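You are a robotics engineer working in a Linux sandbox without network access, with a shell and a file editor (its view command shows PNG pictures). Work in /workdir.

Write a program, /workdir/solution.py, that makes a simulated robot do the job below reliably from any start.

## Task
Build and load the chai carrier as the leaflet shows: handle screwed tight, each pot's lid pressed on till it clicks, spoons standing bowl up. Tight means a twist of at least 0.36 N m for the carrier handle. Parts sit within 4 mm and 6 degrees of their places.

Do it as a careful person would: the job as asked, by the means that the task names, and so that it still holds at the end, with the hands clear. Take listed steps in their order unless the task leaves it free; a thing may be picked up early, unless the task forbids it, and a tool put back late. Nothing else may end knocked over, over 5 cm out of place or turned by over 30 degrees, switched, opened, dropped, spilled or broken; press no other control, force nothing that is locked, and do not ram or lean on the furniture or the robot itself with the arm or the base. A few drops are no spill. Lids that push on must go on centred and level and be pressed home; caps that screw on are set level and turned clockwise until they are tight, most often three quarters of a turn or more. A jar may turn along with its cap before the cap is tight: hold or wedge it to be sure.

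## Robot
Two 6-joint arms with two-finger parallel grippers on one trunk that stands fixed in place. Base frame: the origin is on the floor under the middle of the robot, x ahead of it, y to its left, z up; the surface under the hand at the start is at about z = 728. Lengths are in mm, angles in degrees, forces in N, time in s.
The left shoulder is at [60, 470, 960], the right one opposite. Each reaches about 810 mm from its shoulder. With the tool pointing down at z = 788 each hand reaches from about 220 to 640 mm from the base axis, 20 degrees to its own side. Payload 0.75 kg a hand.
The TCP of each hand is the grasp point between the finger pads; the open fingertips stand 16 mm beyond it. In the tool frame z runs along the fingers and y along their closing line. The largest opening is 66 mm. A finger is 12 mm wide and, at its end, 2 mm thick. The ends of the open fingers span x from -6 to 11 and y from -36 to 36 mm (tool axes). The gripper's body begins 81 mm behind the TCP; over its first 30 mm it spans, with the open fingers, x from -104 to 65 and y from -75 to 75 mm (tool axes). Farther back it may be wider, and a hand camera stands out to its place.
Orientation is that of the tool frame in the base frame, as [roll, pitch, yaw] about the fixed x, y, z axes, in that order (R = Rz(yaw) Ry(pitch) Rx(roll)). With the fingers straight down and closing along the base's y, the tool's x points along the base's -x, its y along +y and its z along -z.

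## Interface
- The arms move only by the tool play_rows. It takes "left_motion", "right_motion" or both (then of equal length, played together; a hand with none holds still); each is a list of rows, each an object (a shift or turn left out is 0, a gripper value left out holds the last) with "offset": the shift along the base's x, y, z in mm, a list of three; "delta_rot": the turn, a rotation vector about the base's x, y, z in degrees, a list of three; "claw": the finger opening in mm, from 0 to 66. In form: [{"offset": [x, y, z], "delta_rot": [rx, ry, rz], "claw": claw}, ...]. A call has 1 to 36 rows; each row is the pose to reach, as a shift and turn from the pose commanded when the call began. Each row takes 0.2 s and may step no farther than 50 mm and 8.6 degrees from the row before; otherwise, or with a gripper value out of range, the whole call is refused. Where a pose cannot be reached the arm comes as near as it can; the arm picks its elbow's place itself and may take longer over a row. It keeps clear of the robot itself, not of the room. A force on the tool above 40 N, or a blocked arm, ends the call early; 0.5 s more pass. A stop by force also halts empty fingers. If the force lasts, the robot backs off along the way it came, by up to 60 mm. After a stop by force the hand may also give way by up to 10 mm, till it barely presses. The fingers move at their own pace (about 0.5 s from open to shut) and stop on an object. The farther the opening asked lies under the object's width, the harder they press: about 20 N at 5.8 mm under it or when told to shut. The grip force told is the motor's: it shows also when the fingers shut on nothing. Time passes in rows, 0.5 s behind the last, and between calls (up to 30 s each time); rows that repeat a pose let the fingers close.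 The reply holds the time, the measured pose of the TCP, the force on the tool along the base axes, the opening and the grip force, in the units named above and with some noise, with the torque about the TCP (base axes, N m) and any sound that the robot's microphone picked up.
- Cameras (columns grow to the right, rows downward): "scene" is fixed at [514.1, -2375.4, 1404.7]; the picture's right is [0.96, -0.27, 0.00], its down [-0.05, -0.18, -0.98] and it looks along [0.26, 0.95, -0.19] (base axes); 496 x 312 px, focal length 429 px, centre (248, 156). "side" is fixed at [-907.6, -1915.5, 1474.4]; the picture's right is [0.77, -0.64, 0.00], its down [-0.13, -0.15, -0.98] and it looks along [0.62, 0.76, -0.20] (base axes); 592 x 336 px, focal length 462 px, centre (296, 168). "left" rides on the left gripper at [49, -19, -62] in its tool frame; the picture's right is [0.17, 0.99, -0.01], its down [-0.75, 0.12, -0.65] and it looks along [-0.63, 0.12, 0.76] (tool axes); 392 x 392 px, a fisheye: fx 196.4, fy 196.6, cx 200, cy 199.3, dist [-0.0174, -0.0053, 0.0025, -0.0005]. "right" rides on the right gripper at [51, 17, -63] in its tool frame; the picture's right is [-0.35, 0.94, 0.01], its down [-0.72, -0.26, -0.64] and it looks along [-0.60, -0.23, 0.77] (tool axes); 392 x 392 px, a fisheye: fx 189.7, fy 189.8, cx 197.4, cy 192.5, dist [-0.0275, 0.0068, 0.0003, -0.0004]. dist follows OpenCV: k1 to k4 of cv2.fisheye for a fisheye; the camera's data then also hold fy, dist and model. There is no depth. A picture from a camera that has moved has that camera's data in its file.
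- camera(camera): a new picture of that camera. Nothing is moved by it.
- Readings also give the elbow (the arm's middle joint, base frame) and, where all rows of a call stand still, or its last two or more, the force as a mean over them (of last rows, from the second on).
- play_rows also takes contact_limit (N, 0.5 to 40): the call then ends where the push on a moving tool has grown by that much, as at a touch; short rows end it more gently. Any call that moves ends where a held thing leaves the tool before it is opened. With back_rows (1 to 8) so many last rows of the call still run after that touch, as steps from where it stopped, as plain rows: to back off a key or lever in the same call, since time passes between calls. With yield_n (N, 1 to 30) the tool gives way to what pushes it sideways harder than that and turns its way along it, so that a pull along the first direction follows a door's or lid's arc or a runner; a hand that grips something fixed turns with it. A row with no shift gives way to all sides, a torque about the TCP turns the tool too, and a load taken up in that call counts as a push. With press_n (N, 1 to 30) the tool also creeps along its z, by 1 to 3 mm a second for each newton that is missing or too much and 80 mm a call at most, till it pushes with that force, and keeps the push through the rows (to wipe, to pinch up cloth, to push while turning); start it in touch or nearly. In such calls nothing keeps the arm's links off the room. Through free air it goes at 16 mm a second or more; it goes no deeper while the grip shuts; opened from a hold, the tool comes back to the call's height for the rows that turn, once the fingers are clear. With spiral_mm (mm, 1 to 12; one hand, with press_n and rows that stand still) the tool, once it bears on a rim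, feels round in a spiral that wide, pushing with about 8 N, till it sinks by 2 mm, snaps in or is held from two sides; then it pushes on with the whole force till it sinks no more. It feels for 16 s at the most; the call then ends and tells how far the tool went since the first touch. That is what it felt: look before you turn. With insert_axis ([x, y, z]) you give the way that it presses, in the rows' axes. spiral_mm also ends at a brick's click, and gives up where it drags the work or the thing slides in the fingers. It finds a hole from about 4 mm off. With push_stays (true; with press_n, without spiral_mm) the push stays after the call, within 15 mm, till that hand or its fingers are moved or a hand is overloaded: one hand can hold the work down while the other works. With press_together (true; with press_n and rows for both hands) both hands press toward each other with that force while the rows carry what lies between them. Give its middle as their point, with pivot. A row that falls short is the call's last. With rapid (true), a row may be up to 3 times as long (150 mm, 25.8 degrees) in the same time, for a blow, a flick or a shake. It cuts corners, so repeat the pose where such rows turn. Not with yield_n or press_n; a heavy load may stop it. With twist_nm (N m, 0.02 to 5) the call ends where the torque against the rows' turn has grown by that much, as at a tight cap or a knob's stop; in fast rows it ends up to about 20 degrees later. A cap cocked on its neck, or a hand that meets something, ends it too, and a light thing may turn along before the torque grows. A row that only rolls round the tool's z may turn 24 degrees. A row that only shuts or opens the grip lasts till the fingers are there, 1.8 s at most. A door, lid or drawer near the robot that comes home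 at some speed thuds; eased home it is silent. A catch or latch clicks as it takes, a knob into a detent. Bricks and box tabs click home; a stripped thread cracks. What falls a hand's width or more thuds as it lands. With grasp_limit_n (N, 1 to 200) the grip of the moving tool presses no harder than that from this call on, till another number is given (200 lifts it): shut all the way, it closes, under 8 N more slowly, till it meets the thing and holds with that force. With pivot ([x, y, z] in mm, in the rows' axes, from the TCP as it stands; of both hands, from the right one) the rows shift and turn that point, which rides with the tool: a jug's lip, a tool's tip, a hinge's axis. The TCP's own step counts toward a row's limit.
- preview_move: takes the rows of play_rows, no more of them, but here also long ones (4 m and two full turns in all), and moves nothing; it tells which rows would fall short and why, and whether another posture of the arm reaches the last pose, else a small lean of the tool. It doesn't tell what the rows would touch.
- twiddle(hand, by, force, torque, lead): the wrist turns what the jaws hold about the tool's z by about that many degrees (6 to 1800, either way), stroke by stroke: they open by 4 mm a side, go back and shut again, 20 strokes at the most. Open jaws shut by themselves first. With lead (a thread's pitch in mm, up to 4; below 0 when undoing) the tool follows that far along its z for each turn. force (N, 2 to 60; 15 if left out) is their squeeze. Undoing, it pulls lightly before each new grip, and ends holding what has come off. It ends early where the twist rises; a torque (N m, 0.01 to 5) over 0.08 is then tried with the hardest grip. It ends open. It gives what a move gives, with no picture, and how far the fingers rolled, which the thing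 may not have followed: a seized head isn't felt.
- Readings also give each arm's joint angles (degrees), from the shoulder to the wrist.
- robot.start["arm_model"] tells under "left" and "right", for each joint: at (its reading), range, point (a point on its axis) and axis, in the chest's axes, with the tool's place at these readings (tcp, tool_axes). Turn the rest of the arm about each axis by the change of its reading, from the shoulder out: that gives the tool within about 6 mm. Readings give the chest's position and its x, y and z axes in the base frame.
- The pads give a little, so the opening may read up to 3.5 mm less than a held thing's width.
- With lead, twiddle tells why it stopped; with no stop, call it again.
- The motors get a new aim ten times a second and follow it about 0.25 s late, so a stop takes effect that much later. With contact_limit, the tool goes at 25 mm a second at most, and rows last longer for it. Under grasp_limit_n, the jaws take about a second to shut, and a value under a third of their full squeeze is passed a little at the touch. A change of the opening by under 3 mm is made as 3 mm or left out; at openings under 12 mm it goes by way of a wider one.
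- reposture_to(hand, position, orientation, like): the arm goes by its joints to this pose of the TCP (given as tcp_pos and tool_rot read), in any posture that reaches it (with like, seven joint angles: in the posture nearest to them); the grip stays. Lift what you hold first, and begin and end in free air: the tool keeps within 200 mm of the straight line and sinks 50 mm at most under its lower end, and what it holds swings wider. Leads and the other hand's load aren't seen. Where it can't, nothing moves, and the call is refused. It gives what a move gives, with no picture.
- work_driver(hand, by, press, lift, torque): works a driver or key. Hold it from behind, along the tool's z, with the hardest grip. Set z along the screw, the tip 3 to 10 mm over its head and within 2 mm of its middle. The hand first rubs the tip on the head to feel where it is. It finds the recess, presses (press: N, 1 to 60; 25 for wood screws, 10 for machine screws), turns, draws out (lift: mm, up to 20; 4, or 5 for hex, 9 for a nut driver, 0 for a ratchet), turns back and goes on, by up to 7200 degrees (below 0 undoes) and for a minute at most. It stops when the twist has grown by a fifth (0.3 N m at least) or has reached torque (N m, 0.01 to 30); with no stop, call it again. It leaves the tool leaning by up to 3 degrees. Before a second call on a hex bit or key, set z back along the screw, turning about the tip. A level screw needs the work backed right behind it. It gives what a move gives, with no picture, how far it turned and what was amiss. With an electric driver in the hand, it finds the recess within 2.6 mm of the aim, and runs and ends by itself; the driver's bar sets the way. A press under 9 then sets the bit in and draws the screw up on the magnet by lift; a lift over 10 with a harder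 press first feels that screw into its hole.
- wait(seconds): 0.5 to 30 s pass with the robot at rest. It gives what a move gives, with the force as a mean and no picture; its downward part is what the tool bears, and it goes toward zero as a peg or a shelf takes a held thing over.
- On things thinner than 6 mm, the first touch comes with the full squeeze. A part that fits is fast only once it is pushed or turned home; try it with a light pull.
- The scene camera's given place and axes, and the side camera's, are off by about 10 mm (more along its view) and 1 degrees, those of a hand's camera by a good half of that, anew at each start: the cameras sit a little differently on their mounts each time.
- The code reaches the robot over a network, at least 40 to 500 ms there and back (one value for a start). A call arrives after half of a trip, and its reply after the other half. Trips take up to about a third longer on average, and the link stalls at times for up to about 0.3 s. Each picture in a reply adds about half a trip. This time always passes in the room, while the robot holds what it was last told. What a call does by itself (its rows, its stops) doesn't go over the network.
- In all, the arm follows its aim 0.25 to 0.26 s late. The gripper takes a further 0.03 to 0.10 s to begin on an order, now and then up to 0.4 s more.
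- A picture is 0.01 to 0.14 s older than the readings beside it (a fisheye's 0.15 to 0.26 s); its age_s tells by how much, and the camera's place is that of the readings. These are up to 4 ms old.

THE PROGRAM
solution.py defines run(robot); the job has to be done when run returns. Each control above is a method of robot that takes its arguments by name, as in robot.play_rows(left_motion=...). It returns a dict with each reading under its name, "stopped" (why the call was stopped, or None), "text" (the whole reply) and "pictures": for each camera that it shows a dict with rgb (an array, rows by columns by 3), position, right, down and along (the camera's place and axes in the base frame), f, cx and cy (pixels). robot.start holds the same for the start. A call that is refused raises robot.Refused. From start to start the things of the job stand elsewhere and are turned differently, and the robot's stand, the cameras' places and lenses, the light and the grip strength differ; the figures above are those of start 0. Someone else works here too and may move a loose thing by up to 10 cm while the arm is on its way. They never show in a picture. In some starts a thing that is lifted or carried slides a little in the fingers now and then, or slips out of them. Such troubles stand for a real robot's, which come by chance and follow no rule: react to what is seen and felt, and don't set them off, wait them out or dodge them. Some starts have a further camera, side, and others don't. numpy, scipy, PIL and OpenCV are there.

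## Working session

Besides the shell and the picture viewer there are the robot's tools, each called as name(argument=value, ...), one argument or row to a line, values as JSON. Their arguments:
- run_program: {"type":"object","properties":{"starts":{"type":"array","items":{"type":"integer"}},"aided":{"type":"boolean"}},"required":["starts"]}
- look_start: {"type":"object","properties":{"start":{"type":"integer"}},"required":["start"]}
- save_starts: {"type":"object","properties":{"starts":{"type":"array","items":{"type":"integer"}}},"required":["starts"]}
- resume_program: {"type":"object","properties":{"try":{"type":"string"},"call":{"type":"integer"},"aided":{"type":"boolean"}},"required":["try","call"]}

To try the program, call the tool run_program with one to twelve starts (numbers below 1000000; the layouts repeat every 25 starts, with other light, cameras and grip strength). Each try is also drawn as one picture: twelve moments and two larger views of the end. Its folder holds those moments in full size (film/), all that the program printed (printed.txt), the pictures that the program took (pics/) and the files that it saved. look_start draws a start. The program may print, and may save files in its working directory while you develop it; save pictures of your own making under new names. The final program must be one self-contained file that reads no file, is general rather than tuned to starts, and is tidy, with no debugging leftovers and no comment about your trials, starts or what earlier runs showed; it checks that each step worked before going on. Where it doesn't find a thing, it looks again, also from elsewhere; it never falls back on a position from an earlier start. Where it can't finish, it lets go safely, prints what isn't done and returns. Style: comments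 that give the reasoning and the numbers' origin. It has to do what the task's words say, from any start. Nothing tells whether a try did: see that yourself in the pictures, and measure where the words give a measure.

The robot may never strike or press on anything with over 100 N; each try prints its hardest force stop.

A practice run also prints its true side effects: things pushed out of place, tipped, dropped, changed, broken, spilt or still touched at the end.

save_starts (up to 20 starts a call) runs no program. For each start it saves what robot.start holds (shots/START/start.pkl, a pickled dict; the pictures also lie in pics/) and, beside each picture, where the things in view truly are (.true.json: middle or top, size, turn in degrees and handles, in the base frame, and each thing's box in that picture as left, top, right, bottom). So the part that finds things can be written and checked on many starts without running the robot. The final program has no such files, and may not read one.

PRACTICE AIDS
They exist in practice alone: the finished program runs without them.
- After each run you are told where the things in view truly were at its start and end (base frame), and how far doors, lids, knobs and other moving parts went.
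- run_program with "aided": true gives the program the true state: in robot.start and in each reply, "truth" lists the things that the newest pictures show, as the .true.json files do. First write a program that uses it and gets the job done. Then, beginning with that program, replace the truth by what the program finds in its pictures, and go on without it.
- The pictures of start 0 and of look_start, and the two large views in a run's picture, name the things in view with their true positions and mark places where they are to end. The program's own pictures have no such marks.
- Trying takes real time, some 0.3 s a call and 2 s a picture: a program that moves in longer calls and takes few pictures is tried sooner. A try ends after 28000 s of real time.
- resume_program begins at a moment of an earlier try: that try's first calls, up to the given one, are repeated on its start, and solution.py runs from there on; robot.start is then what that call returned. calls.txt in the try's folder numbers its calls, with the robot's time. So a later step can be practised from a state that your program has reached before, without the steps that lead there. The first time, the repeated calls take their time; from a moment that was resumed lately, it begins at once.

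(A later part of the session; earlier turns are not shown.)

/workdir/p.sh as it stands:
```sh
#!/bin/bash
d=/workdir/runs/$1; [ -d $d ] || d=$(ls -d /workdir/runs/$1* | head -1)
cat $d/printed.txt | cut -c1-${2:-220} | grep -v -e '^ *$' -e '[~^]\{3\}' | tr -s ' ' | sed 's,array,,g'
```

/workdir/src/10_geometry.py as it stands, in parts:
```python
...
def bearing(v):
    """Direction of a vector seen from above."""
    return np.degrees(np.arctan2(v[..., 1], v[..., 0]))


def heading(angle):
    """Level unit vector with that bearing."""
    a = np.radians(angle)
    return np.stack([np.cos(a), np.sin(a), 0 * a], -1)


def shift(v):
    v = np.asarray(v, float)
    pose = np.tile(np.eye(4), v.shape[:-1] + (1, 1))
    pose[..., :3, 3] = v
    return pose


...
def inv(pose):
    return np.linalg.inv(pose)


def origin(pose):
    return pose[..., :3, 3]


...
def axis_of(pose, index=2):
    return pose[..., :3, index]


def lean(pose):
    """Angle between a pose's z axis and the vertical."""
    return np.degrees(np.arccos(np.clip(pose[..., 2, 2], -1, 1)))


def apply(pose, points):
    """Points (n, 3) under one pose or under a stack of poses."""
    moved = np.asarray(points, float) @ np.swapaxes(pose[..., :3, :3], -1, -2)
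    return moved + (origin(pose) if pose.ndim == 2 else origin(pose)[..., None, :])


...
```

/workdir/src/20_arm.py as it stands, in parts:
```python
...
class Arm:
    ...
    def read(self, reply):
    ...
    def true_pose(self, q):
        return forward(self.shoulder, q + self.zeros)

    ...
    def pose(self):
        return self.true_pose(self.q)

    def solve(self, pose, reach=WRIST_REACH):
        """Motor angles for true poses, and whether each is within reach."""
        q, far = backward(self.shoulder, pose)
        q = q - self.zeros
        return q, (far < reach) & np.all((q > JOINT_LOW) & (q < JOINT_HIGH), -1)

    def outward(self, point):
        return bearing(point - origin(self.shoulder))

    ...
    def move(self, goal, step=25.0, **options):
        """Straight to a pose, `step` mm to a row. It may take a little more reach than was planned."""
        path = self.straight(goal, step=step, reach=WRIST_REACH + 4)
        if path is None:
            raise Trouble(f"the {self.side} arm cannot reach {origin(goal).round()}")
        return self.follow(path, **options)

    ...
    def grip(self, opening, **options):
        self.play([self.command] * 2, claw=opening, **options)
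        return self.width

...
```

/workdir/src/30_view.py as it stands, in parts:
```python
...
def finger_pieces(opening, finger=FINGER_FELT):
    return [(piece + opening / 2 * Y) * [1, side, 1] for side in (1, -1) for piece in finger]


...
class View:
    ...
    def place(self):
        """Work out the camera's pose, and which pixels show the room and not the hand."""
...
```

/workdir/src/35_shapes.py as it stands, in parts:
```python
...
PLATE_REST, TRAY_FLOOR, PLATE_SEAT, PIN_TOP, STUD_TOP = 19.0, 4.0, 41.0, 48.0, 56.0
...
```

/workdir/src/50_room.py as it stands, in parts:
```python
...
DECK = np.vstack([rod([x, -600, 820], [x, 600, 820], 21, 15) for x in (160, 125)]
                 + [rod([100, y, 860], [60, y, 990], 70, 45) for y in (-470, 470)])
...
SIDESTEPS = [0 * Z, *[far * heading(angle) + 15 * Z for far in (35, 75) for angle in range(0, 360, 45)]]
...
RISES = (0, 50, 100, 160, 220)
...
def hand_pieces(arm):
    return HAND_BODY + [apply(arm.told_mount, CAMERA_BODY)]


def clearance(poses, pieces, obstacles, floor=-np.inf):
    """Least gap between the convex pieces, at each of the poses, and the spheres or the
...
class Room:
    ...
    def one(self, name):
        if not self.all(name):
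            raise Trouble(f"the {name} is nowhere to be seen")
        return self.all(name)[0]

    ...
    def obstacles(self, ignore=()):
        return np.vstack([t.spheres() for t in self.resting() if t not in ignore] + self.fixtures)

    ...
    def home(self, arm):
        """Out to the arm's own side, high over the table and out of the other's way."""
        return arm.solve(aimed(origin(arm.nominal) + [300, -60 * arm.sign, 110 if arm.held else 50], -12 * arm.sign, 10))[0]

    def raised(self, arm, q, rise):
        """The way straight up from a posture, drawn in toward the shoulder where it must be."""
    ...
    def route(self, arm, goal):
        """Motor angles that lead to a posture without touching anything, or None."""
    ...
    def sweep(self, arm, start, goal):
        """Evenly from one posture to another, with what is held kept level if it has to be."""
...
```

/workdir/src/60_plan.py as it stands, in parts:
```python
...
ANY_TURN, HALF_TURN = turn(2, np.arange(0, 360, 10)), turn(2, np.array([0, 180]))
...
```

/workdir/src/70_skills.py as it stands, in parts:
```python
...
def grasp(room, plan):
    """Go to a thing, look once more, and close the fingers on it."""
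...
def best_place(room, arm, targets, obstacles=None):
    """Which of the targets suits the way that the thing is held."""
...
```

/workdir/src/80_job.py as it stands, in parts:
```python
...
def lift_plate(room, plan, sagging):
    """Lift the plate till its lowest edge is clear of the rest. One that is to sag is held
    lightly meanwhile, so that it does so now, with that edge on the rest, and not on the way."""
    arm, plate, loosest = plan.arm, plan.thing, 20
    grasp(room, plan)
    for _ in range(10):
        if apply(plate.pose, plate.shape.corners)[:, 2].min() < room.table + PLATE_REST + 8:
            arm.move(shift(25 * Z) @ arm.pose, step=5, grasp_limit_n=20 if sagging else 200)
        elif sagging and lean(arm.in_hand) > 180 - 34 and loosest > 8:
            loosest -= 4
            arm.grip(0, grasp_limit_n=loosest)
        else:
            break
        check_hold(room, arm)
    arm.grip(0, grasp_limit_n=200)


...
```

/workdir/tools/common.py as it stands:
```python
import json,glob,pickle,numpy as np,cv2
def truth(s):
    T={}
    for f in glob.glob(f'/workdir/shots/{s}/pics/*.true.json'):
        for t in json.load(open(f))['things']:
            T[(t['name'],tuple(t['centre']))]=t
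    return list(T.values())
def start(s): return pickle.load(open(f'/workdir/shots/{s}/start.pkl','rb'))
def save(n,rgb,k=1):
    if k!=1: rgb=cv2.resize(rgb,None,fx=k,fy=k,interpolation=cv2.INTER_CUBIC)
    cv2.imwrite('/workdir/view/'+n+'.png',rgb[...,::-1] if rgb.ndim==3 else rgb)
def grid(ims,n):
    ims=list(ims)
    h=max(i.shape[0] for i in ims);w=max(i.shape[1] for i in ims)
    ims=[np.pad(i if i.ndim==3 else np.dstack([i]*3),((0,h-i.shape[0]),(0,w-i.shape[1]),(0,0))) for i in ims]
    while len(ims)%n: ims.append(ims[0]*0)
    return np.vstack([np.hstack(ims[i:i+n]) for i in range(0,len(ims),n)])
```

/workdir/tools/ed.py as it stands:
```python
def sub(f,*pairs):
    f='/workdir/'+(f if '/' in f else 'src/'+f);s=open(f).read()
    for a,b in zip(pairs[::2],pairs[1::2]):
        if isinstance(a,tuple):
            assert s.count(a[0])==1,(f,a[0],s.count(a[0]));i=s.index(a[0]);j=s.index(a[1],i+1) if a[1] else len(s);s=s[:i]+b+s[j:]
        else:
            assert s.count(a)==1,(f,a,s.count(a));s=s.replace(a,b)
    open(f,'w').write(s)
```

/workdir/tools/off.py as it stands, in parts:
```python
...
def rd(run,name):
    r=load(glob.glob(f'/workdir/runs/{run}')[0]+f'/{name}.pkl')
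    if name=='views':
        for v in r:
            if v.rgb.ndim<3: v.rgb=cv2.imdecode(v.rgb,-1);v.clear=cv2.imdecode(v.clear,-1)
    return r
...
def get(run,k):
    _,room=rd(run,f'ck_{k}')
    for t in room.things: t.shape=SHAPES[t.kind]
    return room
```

```bash
cd /workdir && cat src/50_room.py
```

```text
# --------------------------------------------------------------------------------------
# What stands where, and ways through it.
# --------------------------------------------------------------------------------------
# The rest of the hand in tool axes, as convex pieces (from the task's figures and from
# pictures of one hand by the other): the fingers' rail, the wrist, the bracket on its back.
HAND_BODY = [box((-30, 25), (-75, 75), (-76, -102)), box((-32, 28), (-30, 30), (-100, -215)),
             box((-115, -30), (-23, 23), (-88, -137))]
CAMERA_BODY = box((-14, 14), (-14, 14), (3, -20))  # in the camera's axes
# The robot's own deck, where rows are cut short: it ends at x = 180 and z = 840, and bears the arms' feet.
DECK = np.vstack([rod([x, -600, 820], [x, 600, 820], 21, 15) for x in (160, 125)]
                 + [rod([100, y, 860], [60, y, 990], 70, 45) for y in (-470, 470)])
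# A way leaves each of its ends by one of these steps aside, and then by one of the rises.
SIDESTEPS = [0 * Z, *[far * heading(angle) + 15 * Z for far in (35, 75) for angle in range(0, 360, 45)]]
KEPT_LEVEL = ("pot", "plate")  # one would spill, the other swing in the fingers
RISES = (0, 50, 100, 160, 220)
RESERVE = 2.5  # room that a plan leaves, since a grip never comes out quite as planned


def hand_pieces(arm):
    return HAND_BODY + [apply(arm.told_mount, CAMERA_BODY)]


def clearance(poses, pieces, obstacles, floor=-np.inf):
    """Least gap between the convex pieces, at each of the poses, and the spheres or the
    floor. Gaps over 30 mm are not told apart."""
    if len(poses) > 300:  # in lots, to spare memory
        return np.concatenate([clearance(lot, pieces, obstacles, floor)
                               for lot in np.array_split(poses, len(poses) // 300 + 1)])
    gap = np.full(len(poses), 30.0)
    for piece in pieces if len(poses) else []:
        corners = apply(poses, piece)
        gap = np.minimum(gap, corners[..., 2].min(1) - floor)
        reach = obstacles[:, 3:] + 30
        near = obstacles[np.all((obstacles[:, :3] + reach > corners.min((0, 1)))
                                & (obstacles[:, :3] - reach < corners.max((0, 1))), 1)]
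        apart = cdist(corners.mean(1), near[:, :3]) - near[:, 3] - norm(piece - piece.mean(0)).max()
        i, j = np.nonzero(apart < gap[:, None])
        local = np.einsum("nij,ni->nj", poses[i, :3, :3], near[j, :3] - origin(poses)[i])
        faces = faces_of(piece)
        np.minimum.at(gap, i, (local @ faces[:, :3].T + faces[:, 3]).max(1) - near[j, 3])
    return gap


class Room:
    """The table and everything on it, as spheres that the hands keep away from."""

    def __init__(self, robot):
        self.arms = [Arm(robot, "left"), Arm(robot, "right")]
        self.arms[1].partner, self.arms[0].partner = self.arms
        self.table = TABLE_ABOUT
        # Till the table has been surveyed, nothing goes lower than the tallest part stands.
        self.floor = TABLE_ABOUT + 160
        self.centre = None  # the spot of the table where the ring plate lay
        self.facing = 0.0  # the way from there to the back of the table
        self.ground = None  # the sides of the patch of table that the parts stood on
        self.things, self.fixtures = [], [DECK]
        self.wanted = dict(STOCK)  # how many of each thing there have to be
        self.homes = {}  # where the things stood that are moved only for a while
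        self.in_work = None  # the thing that was handled last
        self.failed = []  # tool poses at which something went wrong
        self.reserve = RESERVE

    def all(self, name):
        return [thing for thing in self.things if thing.name == name]

    def one(self, name):
        if not self.all(name):
            raise Trouble(f"the {name} is nowhere to be seen")
        return self.all(name)[0]

    def loose(self, name):
        return [thing for thing in self.all(name) if thing.seat is None]

    def carrier(self):
        return [thing for thing in self.things if thing.seat is not None or thing.kind == "base"]

    def top_of_carrier(self):
        return self.one("plate" if any(thing.kind == "plate" for thing in self.carrier()) else "base")

    def on_table(self, ahead, aside):
        """Spots so far from the centre toward the back of the table, and so far to its left."""
        return apply(shift(self.centre) @ turn(2, self.facing), box(ahead, aside, [0]))

    def nearest_arm(self, point):
        return min(self.arms, key=lambda arm: norm(origin(arm.shoulder) - point))

    def resting(self, but=None):
        return [thing for thing in self.things if thing not in (but, *[arm.held for arm in self.arms])]

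    def obstacles(self, ignore=()):
        return np.vstack([t.spheres() for t in self.resting() if t not in ignore] + self.fixtures)

    def body_of(self, arm):
        """An arm's hand, forearm and load, as an obstacle to the other arm."""
        wrist = apply(arm.pose, -HAND * Z)
        hand = [(a + b) / 2 for piece in hand_pieces(arm) for i, a in enumerate(piece) for b in piece[i:]]
        parts = [spheres(apply(arm.pose, np.vstack(finger_pieces(arm.width) + hand)), 12),
                 rod(apply(arm.pose, -70 * Z), wrist, 35, 25), rod(wrist, arm.reply[arm.side + "_elbow"], 45, 40)]
        if arm.held:
            arm.held.pose = arm.pose @ arm.in_hand
            parts.append(arm.held.spheres())
        return np.vstack(parts)

    def home(self, arm):
        """Out to the arm's own side, high over the table and out of the other's way."""
        return arm.solve(aimed(origin(arm.nominal) + [300, -60 * arm.sign, 110 if arm.held else 50], -12 * arm.sign, 10))[0]

    def raised(self, arm, q, rise):
        """The way straight up from a posture, drawn in toward the shoulder where it must be."""
        pose = arm.true_pose(q)
        for back in (0, 0.3, 0.6, 1.0) if rise else ():
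            path = arm.straight(shift(rise * (Z - back * heading(arm.outward(origin(pose))))) @ pose, q, 20)
            if path is not None:
                return path
        return []

    def route(self, arm, goal):
        """Motor angles that lead to a posture without touching anything, or None."""
        pieces = finger_pieces(arm.width) + hand_pieces(arm)
        if arm.held:
            pieces += [apply(arm.in_hand, piece) for piece in arm.held.shape.pieces]
        ends, other = arm.true_pose(np.array([arm.q, goal])), self.body_of(arm.partner)
        other[:, 3] += max(clearance(ends, pieces, other).min() - 12, 0)  # a wide berth, if the ends allow
        obstacles = np.vstack([self.obstacles(), other])
        end_gaps = clearance(ends, pieces, obstacles, self.floor)
        if end_gaps[1] < -3:
            return None
        # Should these sag on a long way, their far edges drop by up to 80 and 40 mm.
        far = arm.held and np.abs(goal - arm.q).max() > 25
        wanted_rise = {"plate": 160, "rest": 100}.get(arm.held.kind, 0) if far else 0

        def lack(path):
            """How much of its safe distance a path lacks at the worst; 1 is a touch."""
            path = np.array(path)
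            poses = arm.true_pose(np.vstack([path, (path[1:] + path[:-1]) / 2]))
            if np.abs(np.diff(path, axis=0)).max(initial=0) > 31 or self.spills(arm, poses):
                return np.inf
            # 22 mm allows for sag and cut corners; near the ends, what they leave will do.
            away = cdist(origin(poses), origin(ends))
            need = np.minimum(22, (np.minimum(end_gaps - 2, 10) + 0.12 * np.maximum(away - 40, 0)).min(1))
            # Away from the ends, stay over the glasses too: one may have been moved.
            aside = cdist(origin(poses)[:, :2], origin(ends)[:, :2]).min(1)
            floor = np.maximum(self.floor, self.table + 80 * (aside > 80))
            return max(0, ((need - clearance(poses, pieces, obstacles, floor)) / np.maximum(need, 5)).max())

        def exits(q, steps):
            """The best way out to each height."""
            legs = [[q] + leg for step in steps
                    for leg in [arm.straight(shift(step) @ arm.true_pose(q), q, 12)] if leg]
            legs = [leg for leg in legs if lack(leg) < 0.6] or [[q]]
            return [min((leg + self.raised(arm, leg[-1], rise) for leg in legs), key=lack) for rise in RISES]

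        best = (0.6, None)
        for steps, via in ((SIDESTEPS[:1], []), (SIDESTEPS, []), (SIDESTEPS, [self.home(arm)])):
            if not via:
                lasts = exits(goal, steps)
                pairs = [(first, last[::-1], min(up, down)) for up, first in zip(RISES, exits(arm.q, steps))
                         for down, last in zip(RISES, lasts)]
            for path, last, rise in sorted(pairs, key=lambda pair: len(pair[0] + pair[1])):
                for q in via + last[:1]:
                    path = path + self.sweep(arm, path[-1], q)
                path = path + last[1:]
                best = min(best, (max(lack(path), (wanted_rise - rise) / 300), path[1:]), key=lambda pair: pair[0])
                if best[0] < 0.1:
                    return best[1]
        note('tight route', best[0])  #DEV
        return best[1]

    def spills(self, arm, poses):
        return arm.held and arm.held.kind in KEPT_LEVEL and \
            lean(poses @ arm.in_hand).max() > lean(arm.pose @ arm.in_hand) + 12

    def sweep(self, arm, start, goal):
        """Evenly from one posture to another, with what is held kept level if it has to be."""
        count = int(np.max(np.abs(goal - start) / [3.5, 3.5, 4.5, 7, 6, 7])) + 1
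        path = np.linspace(start, goal, count + 1)[1:]
        if arm.held and arm.held.kind in KEPT_LEVEL and not arm.held.toppled:
            ups = np.linspace(*axis_of(arm.true_pose(np.array([start, goal])) @ arm.in_hand), count + 1)[1:]
            for q, up in zip(path, unit(ups)):
                wrist = arm.true_pose(q) @ shift(-HAND * Z)
                righting = np.degrees(np.cross(axis_of(wrist @ arm.in_hand), up)) @ wrist[:3, :3]
                upright, ok = arm.solve(wrist @ twist(np.r_[0, 0, 0, righting]) @ shift(HAND * Z))
                if ok:
                    q[:] = upright
        return list(path)

    def travel(self, arm, goal):
        path = self.route(arm, goal)
        if path is None:
            self.failed.append(arm.true_pose(goal))
            raise Trouble(f"no free way for the {arm.side} arm")
        arm.extra_trail *= 0.7
        stopped = arm.follow(path)
        if stopped:
            raise Trouble(f"the {arm.side} arm was stopped on its way: {stopped}")
        miss = untwist(inv(arm.true_pose(goal)) @ arm.pose)
        arm.command_known &= norm(miss[:3]) < 6 and norm(miss[3:]) < 1  # what friction can explain
        arm.fix_command()
        if norm(origin(arm.pose) - origin(arm.true_pose(goal))) > 14:
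            raise Trouble(f"the {arm.side} arm is held up at {origin(arm.pose).round()}")

    def is_parked(self, arm):
        return norm(origin(arm.pose) - origin(arm.true_pose(self.home(arm)))) < 30

    def park(self, arm):
        if not self.is_parked(arm):
            self.travel(arm, self.home(arm))

    def look_at(self, arm, point, swing=0, tilt=5, away=210):
        """Take a picture of a spot, from about `away` with the least tilt that the arm can
        reach; steeper if the deck would hide it. Gives it in a list, empty if there is no way."""
        if arm not in self.arms:
            return []
        if not arm.partner.held:
            self.park(arm.partner)
        for more in (0, 50, 100):
            tilts = np.r_[tilt:62:4.0, tilt - 4:-25:-4.0]
            q, ok = arm.solve(aimed(point, arm.outward(point) + swing, tilts)
                              @ shift(np.outer(away + more + tilts, [0.08, 0, -1])))
            in_sight = ok & past_deck(origin(arm.true_pose(q) @ arm.mount), point - 40 * X)
            for goal in q[in_sight if in_sight.any() else ok][:4:3]:
                pose, pieces = arm.true_pose(goal[None]), finger_pieces(arm.width) + hand_pieces(arm)
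                obstacles = np.vstack([self.obstacles(), self.body_of(arm.partner) + [0, 0, 0, 18]])
                if clearance(pose, pieces, obstacles, self.floor) > 12 and self.route(arm, goal) is not None:
                    try:
                        self.travel(arm, goal)
                    except Trouble as trouble:  # a picture from where it has got to may do as well
                        print(f"On the way to look: {trouble}.")
                    return [arm.look()]
        return []
```

```bash
cd /workdir && ./p.sh 068_start239 | cut -c1-220 | sed -n '/CHECKPOINT 1 /,/CHECKPOINT 2 /p' | head -80; cat src/dev.py | head -89
```

```text
[90/34] CHECKPOINT 1 clock 213.8
[97/36] carrier 0.89 489 [-0.4 -0.2 -0.5 -0.5 -0.2 -0.4]
[97/36] correction True [-0.4 -0.2 -0.4 0. 0. -0.4]
[97/36] PLAN plate left True 3.06 22.0 22.0 [ 0. 44.2 2.2] [511.8 444.6 772.6]
[101/37] seen plate 1.9 [ 0.2 0.2 0.6 0.1 0.1 -0. ]
[104/37] at [-0.6 -0.6 -0.7 0.2 -0.1 0. ]
[105/37] width 47.1 [-0.5 -0.7 -0.6 0.2 -0.1 0. ]
[107/38] hold plate 0.87 232 [ 1.9 0.1 -1. -0.1 -13.5 0.2] 47.1
[109/39] hold plate 0.89 267 [ 1.4 0. -1. 0.1 -10.1 0. ] 47.1
[111/40] hold plate 0.93 267 [-0. 0.1 -0.1 0. -0. 0. ] 47.1
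[113/40] watched [0. 0. 0. 0. 0. 0.] [([510.0, 450.0, 762.0], -63.0, 0)]
[113/40] tight route 0.6
Trouble with the ring plate on the base: no free way for the left arm.
[113/40] TROUBLE Trouble at fit_plate>sink_plate>travel
[113/40] CLEARING Trouble('the plate cannot be placed as it is held') set_aside>best_place
While clearing the left hand: the plate cannot be placed as it is held.
[113/40] CLEARING Trouble('the plate cannot be placed as it is held') set_aside>best_place
While clearing the left hand: the plate cannot be placed as it is held.
[120/40] !!MOVED ring plate [328.0, 403.0, 780.0] [329.0, 403.0, 751.0] 0 hands [58, 854]
[124/41] carrier 0.91 325 [ 4.3 8.4 -2.2 -0.4 -0.1 -1. ]
[130/44] looked again []
[139/46] carrier 0.88 497 [-0.8 -0.8 -0.5 -0.6 -0.1 -0.1]
[139/46] correction True [-0.8 -0.8 1.7 0. 0. -0.1]
[139/46] PLAN plate left True 4.18 9.93 10.0 [ 0. 43.3 3. ] [520.9 444.9 770.5]
[143/47] seen plate 1.96 [0.1 0. 0.4 0.1 0.1 0.1]
[148/47] at [-0.1 -0.9 0.5 0.1 -0. -0. ]
[149/47] width 47.1 [ 0.1 -0.9 0.6 -0. -0. -0. ]
[151/48] hold plate 0.96 180 [ 1.7 0.1 -1.4 -0.2 -13.1 0.1] 47.1
[153/49] hold plate 0.92 226 [ 1.8 0. -1.6 0. -13.7 0. ] 47.1
[155/50] hold plate 0.91 246 [ 0.7 -0. -0.8 0. -5.4 0. ] 47.1
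[157/50] watched [0. 0. 0. 0. 0. 0.] [([518.0, 450.0, 762.0], -64.0, 0)]
[157/50] tight route 0.6
Trouble with the ring plate on the base: no free way for the left arm.
[157/50] TROUBLE Trouble at fit_plate>sink_plate>travel
[157/50] CLEARING Trouble('the plate cannot be placed as it is held') set_aside>best_place
While clearing the left hand: the plate cannot be placed as it is held.
[157/50] CLEARING Trouble('the plate cannot be placed as it is held') set_aside>best_place
While clearing the left hand: the plate cannot be placed as it is held.
[165/50] !!MOVED ring plate [339.0, 404.0, 774.0] [339.0, 404.0, 751.0] 0 hands [52, 854]
[169/51] carrier 0.92 325 [ 4.9 7.3 -2.3 -0.5 -0.1 -0.3]
[213/72] looked again []
[222/74] carrier 0.9 493 [-0.9 -0.6 -0.5 -0.5 -0.2 -0.1]
[222/74] correction True [-0.9 -0.6 1.7 0. 0. -0.1]
[222/74] PLAN plate left True 5.12 19.95 20.0 [ 0. 44.1 2.3] [528.6 444. 770.4]
[226/75] seen plate 1.89 [0.1 0.1 0.5 0.1 0.1 0. ]
[230/75] at [ 0.4 -1.2 -3. 0.4 -0.5 -0. ]
[231/75] width 47.1 [ 0.6 -1.2 -2.9 0.3 -0.5 0.1]
[233/76] hold plate 0.99 185 [-0.1 0.1 0.3 -0.2 0.2 0.2] 47.1
[235/77] hold plate 0.94 208 [ 0.8 -0. -0.2 -0.1 -5.3 -0. ] 47.5
[237/78] hold plate 0.94 234 [ 1.1 0. -0.3 0.1 -7. -0.1] 47.5
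[239/79] hold plate 0.93 235 [-0. 0. 0.1 0. 0. 0. ] 47.1
[241/80] hold plate 0.9 281 [ 2.6 0.1 -0.3 0.5 -13.8 0.4] 47.5
[243/81] hold plate 0.93 282 [-0. 0.1 0.1 -0. 0. -0. ] 47.1
[245/81] watched [ 0. 0. 0. 0. 0. -0.] [([526.0, 450.0, 762.0], -64.0, 0)]
[245/81] tight route 0.58
[249/82] hold plate 0.94 283 [ 0. -0.1 -0. 0. -0.2 -0. ] 47.1
[251/83] hold plate 0.95 283 [ 0. 0.1 0. 0. -0. 0. ] 47.1
[256/84] hold plate 0.95 283 [ 0. -0. -0.1 -0. -0.1 0. ] 47.1
[256/84] SINK 18.0 [ 0.6 0.4 11. ] [-0. -0.6 10.7 0.5 0.6 0.4] [(([0.4, 0.9]), 47.0, 1)]
[258/85] hold plate 0.91 283 [ 0. -0. -0. -0. -0. -0.] 47.1
[258/85] SINK 10.0 [-0.8 -0.6 3. ] [-0.2 0.8 2.7 0.5 0.4 0.1] [(([ 0.9, -0.4]), 40.0, 0)]
[262/86] INSPECT plate 1.94 [-1. -0.2 0.7 0.2 0. -0.2] [(([1.3, 0.5]), 39.0, 0)]
[262/86] CHECKPOINT 2 clock 541.9
# ---------------- development only ----------------
import pickle, time, traceback, sys, io
np.set_printoptions(precision=1, suppress=True, linewidth=220)
DEV = {'views': [], 'calls': 0, 'log': [], 'truth': {}, 'clock': 0, 'rec': []}
def _fmt(a): return round(float(a), 2) if isinstance(a, (float, np.floating)) else a
def note(*a): print(f"[{DEV['calls']}/{len(DEV['views'])}]", *map(_fmt, a))
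def record(tag, *a): DEV['rec'].append((tag, DEV['calls'], len(DEV['views']), a))
class Spy:
    def __init__(s, robot): s._r = robot; s.start = robot.start; s.Refused = robot.Refused
    def __getattr__(s, name):
        f = getattr(s._r, name)
        def call(**kw):
            r = f(**kw); DEV['calls'] += 1
            DEV.update({k: v for k, v in r.items() if k.endswith(('_tcp_pos', '_grip_force'))})
            if 'truth' in r:
                for t in r['truth']:
                    old = [o for o in DEV['truth'] if o['name'] == t['name'] and all(norm(np.subtract(o['centre'], n['centre'])) > 9 for n in r['truth'] if n['name'] == t['name'])]
                    d = [round(norm(np.subtract(DEV[a + '_tcp_pos'], t['centre']))) for a in ('left', 'right')]
                    held = any(DEV[a + '_grip_force'] > 5 and k < (130 + 120 * ('slide_carrier' in [f.name for f in traceback.extract_stack()])) for a, k in zip(('left', 'right'), d))
                    if old and not held and not ('spoon' in t['name'] and t['tilt'] < 8 and min(d) < 50) and 'slide_carrier' not in [f.name for f in traceback.extract_stack()] and not DEV.get('quiet') and all(norm(np.subtract(o['centre'], t['centre'])) > 9 for o in DEV['truth'] if o['name'] == t['name']):
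                        note('!!MOVED', t['name'], old[0]['centre'], t['centre'], t['tilt'], 'hands', d)
                DEV['truth'] = r['truth']
            DEV['clock'] = r.get('clock', DEV['clock'])
            DEV['log'].append((DEV['calls'], name, kw, {k: v for k, v in r.items() if k not in ('pictures',)}))
            extra = {k: v for k, v in r.items() if not k.startswith(('left_', 'right_', 'chest', 'head', 'left joints', 'right joints')) and k not in ('text', 'truth', 'pictures', 'clock', 'taken', 'stops so far') and v}
            if extra: note('   robot says', extra)
            return r
        return call
_look = Arm.look
def _devlook(self):
    v = _look(self); v.index = len(DEV['views']); v.truth = DEV['truth']; v.call = DEV['calls']; c = copy.copy(v); c.rgb = cv2.imencode('.png', v.rgb)[1]; c.clear = cv2.imencode('.png', v.clear)[1]; DEV['views'].append(c); return v
Arm.look = _devlook
_follow = Arm.follow
def _devfollow(self, path, **o):
    q0 = self.q.copy(); r = _follow(self, path, **o)
    record('follow', self.side, q0, np.array(path), self.q.copy(), self.aim(), self.sense.copy(), self.command_known, r, getattr(self.held, 'name', None)); return r
Arm.follow = _devfollow
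def feel(a): return np.r_[a.reply[a.side + '_wrist_force']], 100 * np.r_[a.reply[a.side + '_torque']], a.width, a.reply[a.side + '_grip_force']
View.__getstate__ = lambda s: {k: v for k, v in s.__dict__.items() if k != 'tone'}
class _P(pickle.Pickler):
    def persistent_id(s, o):
        if isinstance(o, Spy): return 'ROBOT'
        if isinstance(o, type) and globals().get(o.__name__) is o and o.__module__ == Arm.__module__: return o.__name__
def dump(name, obj):
    with open(name, 'wb') as f: _P(f).dump(obj)
def load(name, robot=None):
    class U(pickle.Unpickler):
        def persistent_load(s, pid): return robot if pid == 'ROBOT' else globals()[pid]
    return U(open(name, 'rb')).load()
RESUME = None
DEV['step'] = 0
def checkpoint(room):
    dump(f'ck_{DEV["step"]}.pkl', (DEV['calls'], room)); note('CHECKPOINT', DEV['step'], 'clock', DEV['clock']); DEV['step'] += 1
    if DEV['step'] > DEV.get('last', 99): raise SystemExit
def resume(robot, room, steps):
    if not RESUME: return room, steps
    DEV['calls'], room = load(f'/workdir/runs/{RESUME[0]}/ck_{RESUME[1]}.pkl', robot); DEV['step'] = RESUME[1] + 1
    if isinstance(room, tuple): room = room[0]; room.homes = {'rest': room.rest_home, 'base': room.base_home}; room.wanted = dict(STOCK, rest=1); room.in_work = None
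    for t in room.things: t.shape = SHAPES[t.kind]
    if len(room.arms) > 1: room.arms[1].partner, room.arms[0].partner = room.arms
    room.facing = getattr(room, 'facing', 0.)
    LAST_STEPS[:] = LAST_STEPS[max(0, DEV['step'] - len(steps)):]
    return room, steps[DEV['step']:]
def rel(name, spot=None):
    "true pose relative to the base"
    b = true('base')
    if not b: return None
    b = b[0]; B = shift([*b['centre'][:2], b['foot_top_z'][0]]) @ turn(2, wrap(b['yaw'] + 90, 180) - 90)
    r = [(apply(inv(B), t['centre'])[:2], t['foot_top_z'][0] - b['foot_top_z'][0], t['tilt']) for t in true(name) if t['name'].endswith(name)]
    return [x for x in r if spot is None or norm(x[0] - np.array(spot)[:2]) < 30]
def stock_errors(room):
    out = []
    for t in room.things:
        T = [x for x in DEV['truth'] if x['name'].endswith(t.kind) and (t.name == t.kind or t.name.split()[0] in x['name'])]
        e = min([norm((t.middle - x['centre'])[:2]) for x in T], default=0)
        if e > 10: out.append((t.name, t.middle, round(e)))
    return out
def true(name): return [t for t in DEV['truth'] if name in t['name']]
def tsay(name): return [(t['centre'], t['yaw'], t['tilt']) for t in true(name)]
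_run = run
def run(robot):
    t0 = time.time(); DEV['truth'] = robot.start.get('truth', {})
    if RESUME: Room.__init__ = lambda *a: None
    try: _run(Spy(robot))
    except SystemExit: pass
    except Exception: print(traceback.format_exc())
    finally:
        dump('views.pkl', DEV['views']); dump('log.pkl', DEV['log']); dump('rec.pkl', DEV['rec'])
        import resource; print('real', round(time.time() - t0), 'MB', resource.getrusage(0).ru_maxrss // 1000, 'cpu', round(time.process_time())); print(' ' * 3000)
```

```bash
cd /workdir/tools && cat > x.py <<'E'
from off import *
run='068_start239'
L=rd(run,'log');R=rd(run,'rec');V=rd(run,'views')
for call,vi in ((113,39),(157,49),(245,80)):
    room=get(run,1);arm=room.arms[0]
    rep=[l for l in L if l[0]==call][0][3];arm.read(rep);arm.partner.read(rep)
    plate=room.one('plate');base=room.one('base')
    h=[r for r in R if r[0]=='hold' and r[3][0]==vi][0]
    arm.held=plate;arm.in_hand=inv(V[vi].tool)@h[3][2];plate.pose=arm.pose@arm.in_hand
    target=best_place(room,arm,base.pose@shift(PLATE_SEAT*Z)@HALF_TURN)
    g=shift(60*Z)@target@inv(arm.in_hand);q,ok=arm.solve(g)
    print(arm.q,q,ok,origin(arm.pose),origin(g),lean(plate.pose),180-lean(g),bearing(axis_of(g)),bearing(axis_of(arm.pose)))
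    pieces=finger_pieces(arm.width)+hand_pieces(arm)+[apply(arm.in_hand,p) for p in plate.shape.pieces]
    print('ends',[clearance(np.array([arm.pose,g]),[p],room.obstacles(),room.floor) for p in pieces])
    for rise in RISES:
        a=room.raised(arm,arm.q,rise);b=room.raised(arm,q,rise)
        A=a[-1] if a else arm.q;B=b[-1] if b else q
        s=np.array(room.sweep(arm,A,B));P=arm.true_pose(s)
        print(rise,len(a),len(b),'up gap',clearance(arm.true_pose(np.array(a)),pieces,room.obstacles(),room.floor).min() if a else None,'sweep',clearance(P,pieces,room.obstacles(),room.floor).min(),np.abs(np.diff(np.vstack([A,s]),axis=0)).max(),lean(P@arm.in_hand).max(), [round(clearance(P,[p],DECK).min()) for p in pieces])
E
python3 x.py
```

```text
[ -4.91  19.39 113.8   -7.98  67.49 -21.67] [-21.37  17.74 130.62  96.1   33.75  43.84] True [363.95 412.89 830.32] [470.64 423.98 831.53] 24.206885204269074 45.63276817410002 27.09913881010128 -159.8475686198473
ends [array([30., 30.]), array([30., 30.]), array([30., 30.]), array([30., 30.]), array([30., 30.]), array([30., 30.]), array([28.46, 30.  ])]
0 0 0 up gap None sweep -10.75807919949941 7.8720315030863475 22.637213244149272 [30, 30, 30, 30, 30, 30, -11]
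50 3 3 up gap 13.759064657083627 sweep -41.691751185503094 8.300285823657688 22.399353181799437 [30, 30, 30, 30, 30, 30, -42]
100 5 5 up gap 12.203576583389982 sweep -28.269410694828622 8.129564754363141 22.641551710945382 [30, 30, 30, 30, 30, 30, -28]
160 9 8 up gap 14.23051849147813 sweep -19.549712050499068 7.899075399195777 22.902704212105665 [30, 30, 30, 30, 30, 30, -20]
220 12 11 up gap 13.723783014456188 sweep -9.907739140725482 8.128255179523933 23.033384306162716 [30, 30, 30, 30, 30, 30, -10]
[ -7.69  14.37 119.67  -3.86  55.49 -27.08] [-20.04  17.4  129.06  89.04  30.9   51.86] True [372.42 411.81 828.91] [471.97 424.6  829.56] 32.56606140075188 42.27410165766108 27.166765883006352 -159.51695673445116
ends [array([30., 30.]), array([30., 30.]), array([30., 30.]), array([30., 30.]), array([30., 30.]), array([30., 30.]), array([25.86, 30.  ])]
0 0 0 up gap None sweep -6.595121910356784 7.405622410927528 30.347812694256426 [30, 30, 30, 30, 30, 30, -5]
50 3 3 up gap 30.0 sweep -23.664546737694316 7.751873460460931 30.498215291171583 [30, 30, 30, 30, 30, 30, -24]
100 5 6 up gap 30.0 sweep -14.296309456252999 7.778253602834862 30.74314532270303 [30, 30, 30, 30, 30, 30, -14]
160 9 9 up gap 30.0 sweep -1.739925325196296 7.8967838751069515 30.93608843506058 [30, 30, 30, 30, 30, 30, -2]
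220 11 11 up gap 30.0 sweep 4.677131890346615 7.96465788518454 31.09192810550371 [30, 30, 30, 30, 30, 30, 5]
[ -4.72  20.69 110.46  -6.33  67.44 -23.4 ] [-21.45  16.88 130.88  95.12  33.5   44.81] True [383.93 417.54 831.66] [469.13 423.35 834.88] 26.453959959530128 45.46378003436217 26.83319023526971 -161.44752892258262
ends [array([30., 30.]), array([30., 30.]), array([30., 30.]), array([30., 30.]), array([30., 30.]), array([30., 30.]), array([30., 30.])]
0 0 0 up gap None sweep -7.8783934027925255 7.616016667744731 24.746834160202912 [30, 30, 30, 30, 30, 30, -6]
50 3 3 up gap 30.0 sweep -33.72899089338901 8.437353509581534 24.487456980009004 [30, 30, 30, 30, 30, 30, -34]
100 5 5 up gap 30.0 sweep -18.487926786235093 7.804110239270187 24.857015766510145 [30, 30, 30, 30, 30, 30, -18]
160 8 8 up gap 30.0 sweep -12.249252142431047 8.035026706287567 25.03522352268531 [30, 30, 30, 30, 30, 30, -12]
220 12 12 up gap 30.0 sweep -2.3855534943554915 8.218940100453366 25.17741064066254 [30, 30, 30, 30, 30, 30, -2]
```

```bash
cd /workdir/tools && cat > e.py <<'E'
from ed import *
sub('50_room.py','''        best = (0.6, None)
        for steps, via in ((SIDESTEPS[:1], []), (SIDESTEPS, []), (SIDESTEPS, [self.home(arm)])):
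''','''        # A detour leads in a wider arc round the shoulder, or by the arm's parking place.
        direct = self.sweep(arm, arm.q, goal)
        middle = arm.true_pose(direct[len(direct) // 2])
        wide, ok = arm.solve(shift(np.outer((70, 130), Z) + 70 * heading(arm.outward(origin(middle)))) @ middle)
        best = (0.6, None)
        for steps, *via in ([SIDESTEPS[:1]], [SIDESTEPS], *[[SIDESTEPS, q] for q in (self.home(arm), *wide[ok])]):
''')
sub('80_job.py','''    arm, plate, loosest = plan.arm, plan.thing, 20
    grasp(room, plan)
    for _ in range(10):
        if apply(plate.pose, plate.shape.corners)[:, 2].min() < room.table + PLATE_REST + 8:
            arm.move(shift(25 * Z) @ arm.pose, step=5, grasp_limit_n=20 if sagging else 200)
        elif sagging and lean(arm.in_hand) > 180 - 34 and loosest > 8:
            loosest -= 4
            arm.grip(0, grasp_limit_n=loosest)
''','''    arm, plate, squeeze = plan.arm, plan.thing, 20
    grasp(room, plan)
    for _ in range(10):
        tilt = 180 - lean(arm.in_hand) if sagging else np.inf  # each lift adds 12 degrees at most
        if apply(plate.pose, plate.shape.corners)[:, 2].min() < room.table + PLATE_REST + 8:
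            arm.move(shift(25 * Z) @ arm.pose, step=5, grasp_limit_n=squeeze if tilt < 27 else 20 if tilt < 34 else 200)
        elif tilt < 34 and squeeze > (4 if tilt < 15 else 8):
            squeeze -= 4
            arm.grip(0, grasp_limit_n=max(squeeze, 6))
''')
E
python3 e.py; cat > x.py <<'E'
from off import *
import time
run='068_start239'
L=rd(run,'log');R=rd(run,'rec');V=rd(run,'views')
for call,vi in ((113,39),(157,49),(245,80)):
    room=get(run,1);arm=room.arms[0]
    rep=[l for l in L if l[0]==call][0][3];arm.read(rep);arm.partner.read(rep)
    plate=room.one('plate');base=room.one('base')
    h=[r for r in R if r[0]=='hold' and r[3][0]==vi][0]
    arm.held=plate;arm.in_hand=inv(V[vi].tool)@h[3][2];plate.pose=arm.pose@arm.in_hand
    target=best_place(room,arm,base.pose@shift(PLATE_SEAT*Z)@HALF_TURN)
    g=shift(60*Z)@target@inv(arm.in_hand);q,ok=arm.solve(g)
    t=time.time();p=room.route(arm,q);print(time.time()-t,p is not None and len(p))
    pieces=finger_pieces(arm.width)+hand_pieces(arm)+[apply(arm.in_hand,p) for p in plate.shape.pieces]
    P=arm.true_pose(np.array(p));print(np.c_[origin(P),clearance(P,pieces,room.obstacles(),room.floor),lean(P@arm.in_hand)][::3])
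E
python3 x.py
```

```text
1.2212343215942383 43
[[ 363.95  412.89  830.32   28.46   24.21]
 [ 363.95  412.89  883.65   21.96   24.21]
 [ 363.95  412.89  936.98   30.     24.21]
 [ 363.95  412.89  990.32   30.     24.21]
 [ 353.12  462.39  983.92   30.     20.43]
 [ 372.06  511.48  984.31   25.51   16.61]
 [ 417.59  542.22  983.69   30.     12.77]
 [ 447.26  539.76 1004.82   30.      9.21]
 [ 466.72  512.68 1030.57   30.      5.74]
 [ 476.2   464.22 1045.87   30.      2.29]
 [ 470.64  423.98 1033.19   30.      0.  ]
 [ 470.64  423.98  978.19   30.      0.  ]
 [ 470.64  423.98  923.19   30.      0.  ]
 [ 470.64  423.98  868.19   30.      0.  ]
 [ 470.64  423.98  831.53   30.      0.  ]]
1.5550665855407715 43
[[ 372.42  411.81  828.91   25.86   32.57]
 [ 372.42  411.81  882.24   29.37   32.57]
 [ 372.42  411.81  935.58   30.     32.57]
 [ 372.42  411.81  988.91   30.     32.57]
 [ 360.07  459.23  983.78   30.     27.57]
 [ 375.69  505.77  987.35   30.     22.49]
 [ 416.97  535.49  989.88   30.     17.38]
 [ 455.96  537.35  997.35   30.     12.65]
 [ 469.86  515.47 1023.42   30.      8.42]
 [ 478.67  476.44 1040.14   30.      4.19]
 [ 471.97  424.6  1049.56   30.      0.  ]
 [ 471.97  424.6   989.56   30.      0.  ]
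 [ 471.97  424.6   929.56   30.      0.  ]
 [ 471.97  424.6   869.56   30.      0.  ]
 [ 471.97  424.6   829.56   30.      0.  ]]
1.4359216690063477 42
[[ 383.93  417.54  831.66   30.     26.45]
 [ 383.93  417.54  891.66   30.     26.45]
 [ 383.93  417.54  951.66   30.     26.45]
 [ 376.17  432.54  988.57   30.     25.08]
 [ 370.92  482.43  986.16   30.     20.93]
 [ 396.27  525.72  988.5    30.     16.73]
 [ 444.13  546.19  986.68   30.     12.56]
 [ 458.93  532.7  1020.02   30.      8.79]
 [ 474.03  497.97 1041.81   30.      5.  ]
 [ 474.27  443.89 1052.91   30.      1.25]
 [ 469.13  423.35 1018.22   30.      0.  ]
 [ 469.13  423.35  963.22   30.      0.  ]
 [ 469.13  423.35  908.22   30.      0.  ]
 [ 469.13  423.35  853.22   30.      0.  ]]
```

```bash
cd /workdir/tools && cat > e.py <<'E'
from ed import *
sub('80_job.py','''        elif tilt < 34 and squeeze > (4 if tilt < 15 else 8):
            squeeze -= 4
            arm.grip(0, grasp_limit_n=max(squeeze, 6))
''','''        elif tilt < 34 and squeeze > (6 if tilt < 20 else 8):
            squeeze = max(squeeze - 4, 6)
            arm.grip(0, grasp_limit_n=squeeze)
''',"    for _ in range(10):\n        tilt = 180","    for _ in range(12):\n        tilt = 180")
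E
python3 e.py; cd ..; ./p.sh 068_start235 | sed -n '/CHECKPOINT 15/,$p' | cut -c1-200 | head -120
```

```text
[720/123] CHECKPOINT 15 clock 1199.1
[720/123] PLAN spoon left True 3.39 41.43 42.0 [ 2.4 4.2 76.1] [416. 101.4 740.2]
[725/124] seen spoon 1.59 [ 0.4 0.3 0.1 -0.4 0.5 -0.2]
[729/124] at [-4.8 1.3 -2.4 0. -0.6 -0.1]
[730/124] width 4.8 [-4.7 1.5 -2.5 0. -0.6 -0.1]
[732/125] hold spoon 0.9 63 [-0.5 0. -0.1 -0. -1.3 1.2] 4.8
[735/126] hold spoon 0.95 63 [-0.1 0.1 -0.1 0. -0.2 0.1] 4.8
[735/126] carrier 0.64 275 [ 0.5 -0.7 0.8 -0.1 -0.2 0. ]
[740/126] over [-2. 0.6 1.9]
[741/126] enter None [ 0.9 -1.6 -1.7] [-16.6 9.9 6.9]
[741/126] down False [ 0.9 -1.6 25.3] [(([ 2.4, 59.6]), 41.0, 2)]
[744/127] hold spoon 0.97 63 [ 0. -0. -0. -0. 0.1 -0.1] 4.8
[744/127] carrier 0.65 283 [ 0.2 -0. 0.5 -0.2 -0.1 -0. ]
[749/127] over [ 0.8 -0.2 4.4]
[750/127] enter None [ 1.8 -0.6 -1.3] [ 8.3 -3.2 9.8]
[750/127] down False [ 1.8 -0.6 25.7] [(([ 1.6, 60.8]), 41.0, 2)]
[753/128] hold spoon 0.95 63 [-0. 0.1 -0.1 0. -0.1 -0.1] 4.8
[753/128] carrier 0.68 283 [-0. -0.1 0.7 -0.1 -0.1 -0. ]
[756/128] over [0.5 0.1 3.1]
[757/128] enter None [ 0.1 -0.3 -1.7] [-0.6 1.5 7.4]
[757/128] down False [ 0.1 -0.3 25.3] [(([ 1.6, 60.8]), 41.0, 2)]
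[760/129] hold spoon 0.97 63 [ 0. -0. -0. -0. 0.1 0. ] 4.8
[760/129] carrier 0.65 282 [ 0. -0.1 0.4 -0.1 0. -0.1]
[761/129] over [-0.4 0.4 3.5]
[762/129] enter None [-0.1 -1.3 -1.2] [-15.5 11.3 8.8]
[762/129] down False [-0.1 -1.3 25.8] [(([-0.1, 57.1]), 41.0, 2)]
[765/130] hold spoon 0.98 63 [-0. -0.2 -0. -0. 0. 0.2] 4.8
[765/130] carrier 0.68 286 [ 0. 0.1 0.5 -0.1 -0. 0. ]
[770/130] over [-0.7 0.7 1.9]
[771/130] enter None [ 1.7 -0.6 -1.4] [ 3.2 -2. 7.9]
[771/130] down False [ 1.7 -0.6 25.6] [(([ 3.2, 58.5]), 41.0, 2)]
[774/131] hold spoon 0.97 63 [ 0.1 0.1 -0. -0. 0.2 0.2] 4.8
[774/131] carrier 0.66 282 [ 0.1 -0.1 1.1 -0.1 -0.1 -0. ]
[778/131] over [-0.3 0.2 2.3]
[779/131] enter None [-1. -3.6 -2.3] [ 9.8 -5.8 11. ]
[779/131] down False [-1. -3.6 24.7] [(([ 3.2, 58.5]), 41.0, 5)]
[782/132] hold spoon 0.96 63 [ 0.7 0.2 0.1 -0. 1.5 -0.3] 4.8
[782/132] carrier 0.64 285 [ 0.1 0.1 0.6 -0.1 -0.1 0. ]
[783/132] over [-0.3 0.5 2.8]
[784/132] enter None [ 0. 0.1 -2.3] [-13.2 9.6 8.2]
[784/132] down False [ 0. 0.1 24.7] [(([ 0.7, 55.9]), 41.0, 4)]
[787/133] hold spoon 0.97 63 [ 0.1 0.3 -0.1 0. 0.1 -0.6] 4.8
[787/133] carrier 0.67 280 [-0.3 -0.1 0.7 -0.1 -0.1 0.1]
[788/133] over [0.2 0.4 3.7]
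[789/133] enter None [-0.6 -0.6 -2.5] [-11.4 8.5 7.3]
[789/133] down False [-0.6 -0.6 24.5] [(([ 3. , 57.5]), 41.0, 4)]
Trouble with the far spoon in its hole: the spoon does not go into its place.
[790/133] TROUBLE Trouble at insert
[793/134] hold spoon 0.86 63 [ 0.2 -0.4 0.1 -0. 0.5 0.6] 4.8
[795/134] over [-0.1 0.3 3. ]
[796/134] enter None [ 2.6 -0.6 -1.2] [ 2.6 -5.6 6.8]
[796/134] put [ 2.6 -0.6 28.8]
[799/135] hold spoon 0.92 63 [ 0.3 -0.1 0. -0. 0.7 -0.1] 4.8
[804/135] over [-0.7 -1.8 7.2]
[805/135] enter None [-0.2 -1.4 -1.4] [ 3.2 -5.9 7.4]
[805/135] put [-0.2 -1.4 28.6]
[808/136] hold spoon 0.92 63 [ 0.4 -0.2 0.1 -0. 1. 0.4] 4.8
[813/136] over [-1.2 0.1 2.2]
[814/136] enter None [-0.6 -1.8 -2. ] [-2.3 4.2 5.5]
[814/136] put [-0.6 -1.8 28. ]
[817/137] hold spoon 0.89 63 [ 0.2 -0.1 0. -0. 0.4 -0.1] 4.4
[822/137] over [-0.6 -0.8 3.6]
[823/137] enter None [ 0.3 -1.2 -2.1] [-1.7 4.1 5. ]
[823/137] put [ 0.3 -1.2 27.9]
[826/138] hold spoon 0.86 63 [ 0.3 -0.2 0. -0. 0.6 -0.1] 4.4
[828/138] over [-0.3 -0. 2.3]
[829/138] enter None [-0.2 -1.6 -2.5] [ 3.8 -8.5 5.4]
[829/138] put [-0.2 -1.6 27.5]
[832/139] hold spoon 0.87 64 [ 0.2 -0.2 0. -0. 0.6 0.5] 4.4
[837/139] over [-0.9 0.1 2.6]
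[838/139] enter None [ 1.6 -0.5 -2.9] [-2.5 6. 4.3]
[838/139] put [ 1.6 -0.5 27.1]
[841/140] hold spoon 0.85 63 [ 0. -0. -0. -0. 0. -0.1] 4.4
[843/140] over [0.1 0.4 2.3]
[844/140] enter None [-0.1 -1. -2.7] [ 1. -2.7 5.4]
[844/140] put [-0.1 -1. 27.3]
[847/141] hold spoon 0.81 64 [ 0.1 -0. -0. -0. 0.3 0.1] 4.4
[852/141] over [0.2 0.6 1.5]
[853/141] enter None [ 0.4 -0.9 -3. ] [ 5.9 -14.8 6.9]
[853/141] put [ 0.4 -0.9 27. ]
[854/141] CLEARING Trouble('something is in the way of the spoon') set_aside>put_down
While clearing the left hand: something is in the way of the spoon.
[856/142] hold spoon 0.78 64 [ 0.1 -0.1 0. -0. 0.3 -0.1] 4.4
[861/142] over [-1. -2.5 4.7]
[862/142] enter None [-1.4 -1.7 -3.3] [ 4.8 -9.6 5. ]
[862/142] put [-1.4 -1.7 26.7]
[865/143] hold spoon 0.77 65 [ 0.3 -0.1 0. -0. 0.7 0.3] 4.4
[866/143] over [0.4 0.3 2.2]
[867/143] enter None [ 0.1 -0. -3.8] [ 1.5 -2. 5.5]
[867/143] put [ 0.1 -0. 26.2]
[870/144] hold spoon 0.79 65 [ 0.1 -0.1 0. -0. 0.3 0.2] 4.4
[875/144] over [-0.4 0.8 2.5]
[876/144] enter None [ 0.9 2. -4.1] [-2.7 4.8 6.3]
[877/144] put [ 3.6 -1.1 24.8]
[880/145] hold spoon 0.83 64 [-1. -0.2 0.3 -0.1 6. 1.5] 4.8
[885/145] over [1. 0.5 4. ]
[886/145] enter None [ 1.7 0.7 -3.9] [-6. 15.2 7.3]
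[887/145] put [ 3. -1.8 25.5]
[890/146] hold spoon 0.7 65 [ 0.6 -0.1 0. -0. 1.2 0.2] 4.4
[895/146] over [ 0.5 -0.5 3.4]
[896/146] enter None [ 1.1 -0.3 -5.5] [ 1.2 -3.6 4.3]
[897/146] put [ 1.5 -2.4 24.1]
[900/147] hold spoon 0.8 66 [ 0.5 0.2 -0.1 -0. 0.9 0.5] 4.8
[905/147] over [-0.5 -0.2 3.3]
[906/147] enter None [-0.5 -0.4 -5.8] [-1. 1.5 3.1]
[907/147] put [ 0.5 -2.3 23.2]
[910/148] hold spoon 0.79 66 [ 0.4 -0.2 -0. -0. 0.8 0.3] 4.8
[913/148] over [0.1 0.4 3.5]
[914/148] enter None [ 1. -0.6 -7. ] [-5.2 14.3 6.8]
[915/148] put [ 2.8 -1.8 22.1]
[918/149] hold spoon 0.77 66 [ 0.3 -0.2 -0. -0. 0.6 -0. ] 4.8
[919/149] over [ 0.1 -0.3 3.5]
[920/149] enter None [ 0.2 -1.3 -4.5] [ 0.7 -2.1 2.7]
[921/149] put [ 1.1 -2.7 21.6]
[922/149] CLEARING Trouble('something is in the way of the spoon') set_aside>put_down
While clearing the left hand: something is in the way of the spoon.
[927/149] !!MOVED stirring spoon [401.0, -170.0, 818.0] [445.0, -160.0, 730.0] 90 hands [108, 381]
[927/149] robot says {'heard': 'thud'}
[932/150] carrier 0.91 308 [-1.5 0.6 0.7 0.1 0.1 -0.1]
[939/153] spoon [-22. 0. 6.] 0.49 0.26
```

```bash
cd /workdir && for d in runs/05[012]_* runs/064_* runs/067_* runs/068_*; do r=$(basename $d); ./p.sh $r | sed -n '/CHECKPOINT 15 /,/CHECKPOINT 17 /p' | awk -v r=$r '/PLAN spoon/{if(n)printf "%s:%d ", s, n; n=0; s=substr($4,1,1) "/" int($8) "/" int($(NF-3))} / down /{n++} END{if(n)printf "%s:%d ", s, n; print r}' ; done | paste - - - | column -t -s$'\t' | cut -c1-200; grep -n "spoon" src/35_shapes.py; grep -n "SPOON_HOLES\|BLOCK_HOLES" src/35_shapes.py
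```

```text
104:BOWL_MIDDLE = 102 * Z  # of a spoon, from its tip
135:    "spoon": Shape(lathe((0, 86, 2.55)), ovals=[(BOWL_MIDDLE, np.array([12, 3.5, 18]))],
137:    # Not parts of the carrier: the plate's rest, and the block that the spoons stand in.
164:        return self.kind == "spoon" and lean(self.pose) < 20
95:SPOON_HOLES = box([0], (58, -58), [0])
99:                          + [ring(c, 3.4, 8) for c in SPOON_HOLES] + [rectangle(162.2, 74.2, 0)])
125:                  + [(at + TRAY_FLOOR * Z, at + 19 * Z, 8.5, 8.5) for at in SPOON_HOLES],
147:BLOCK_HOLES = box((-22, 22), [0], [6])bash: column: command not found
```

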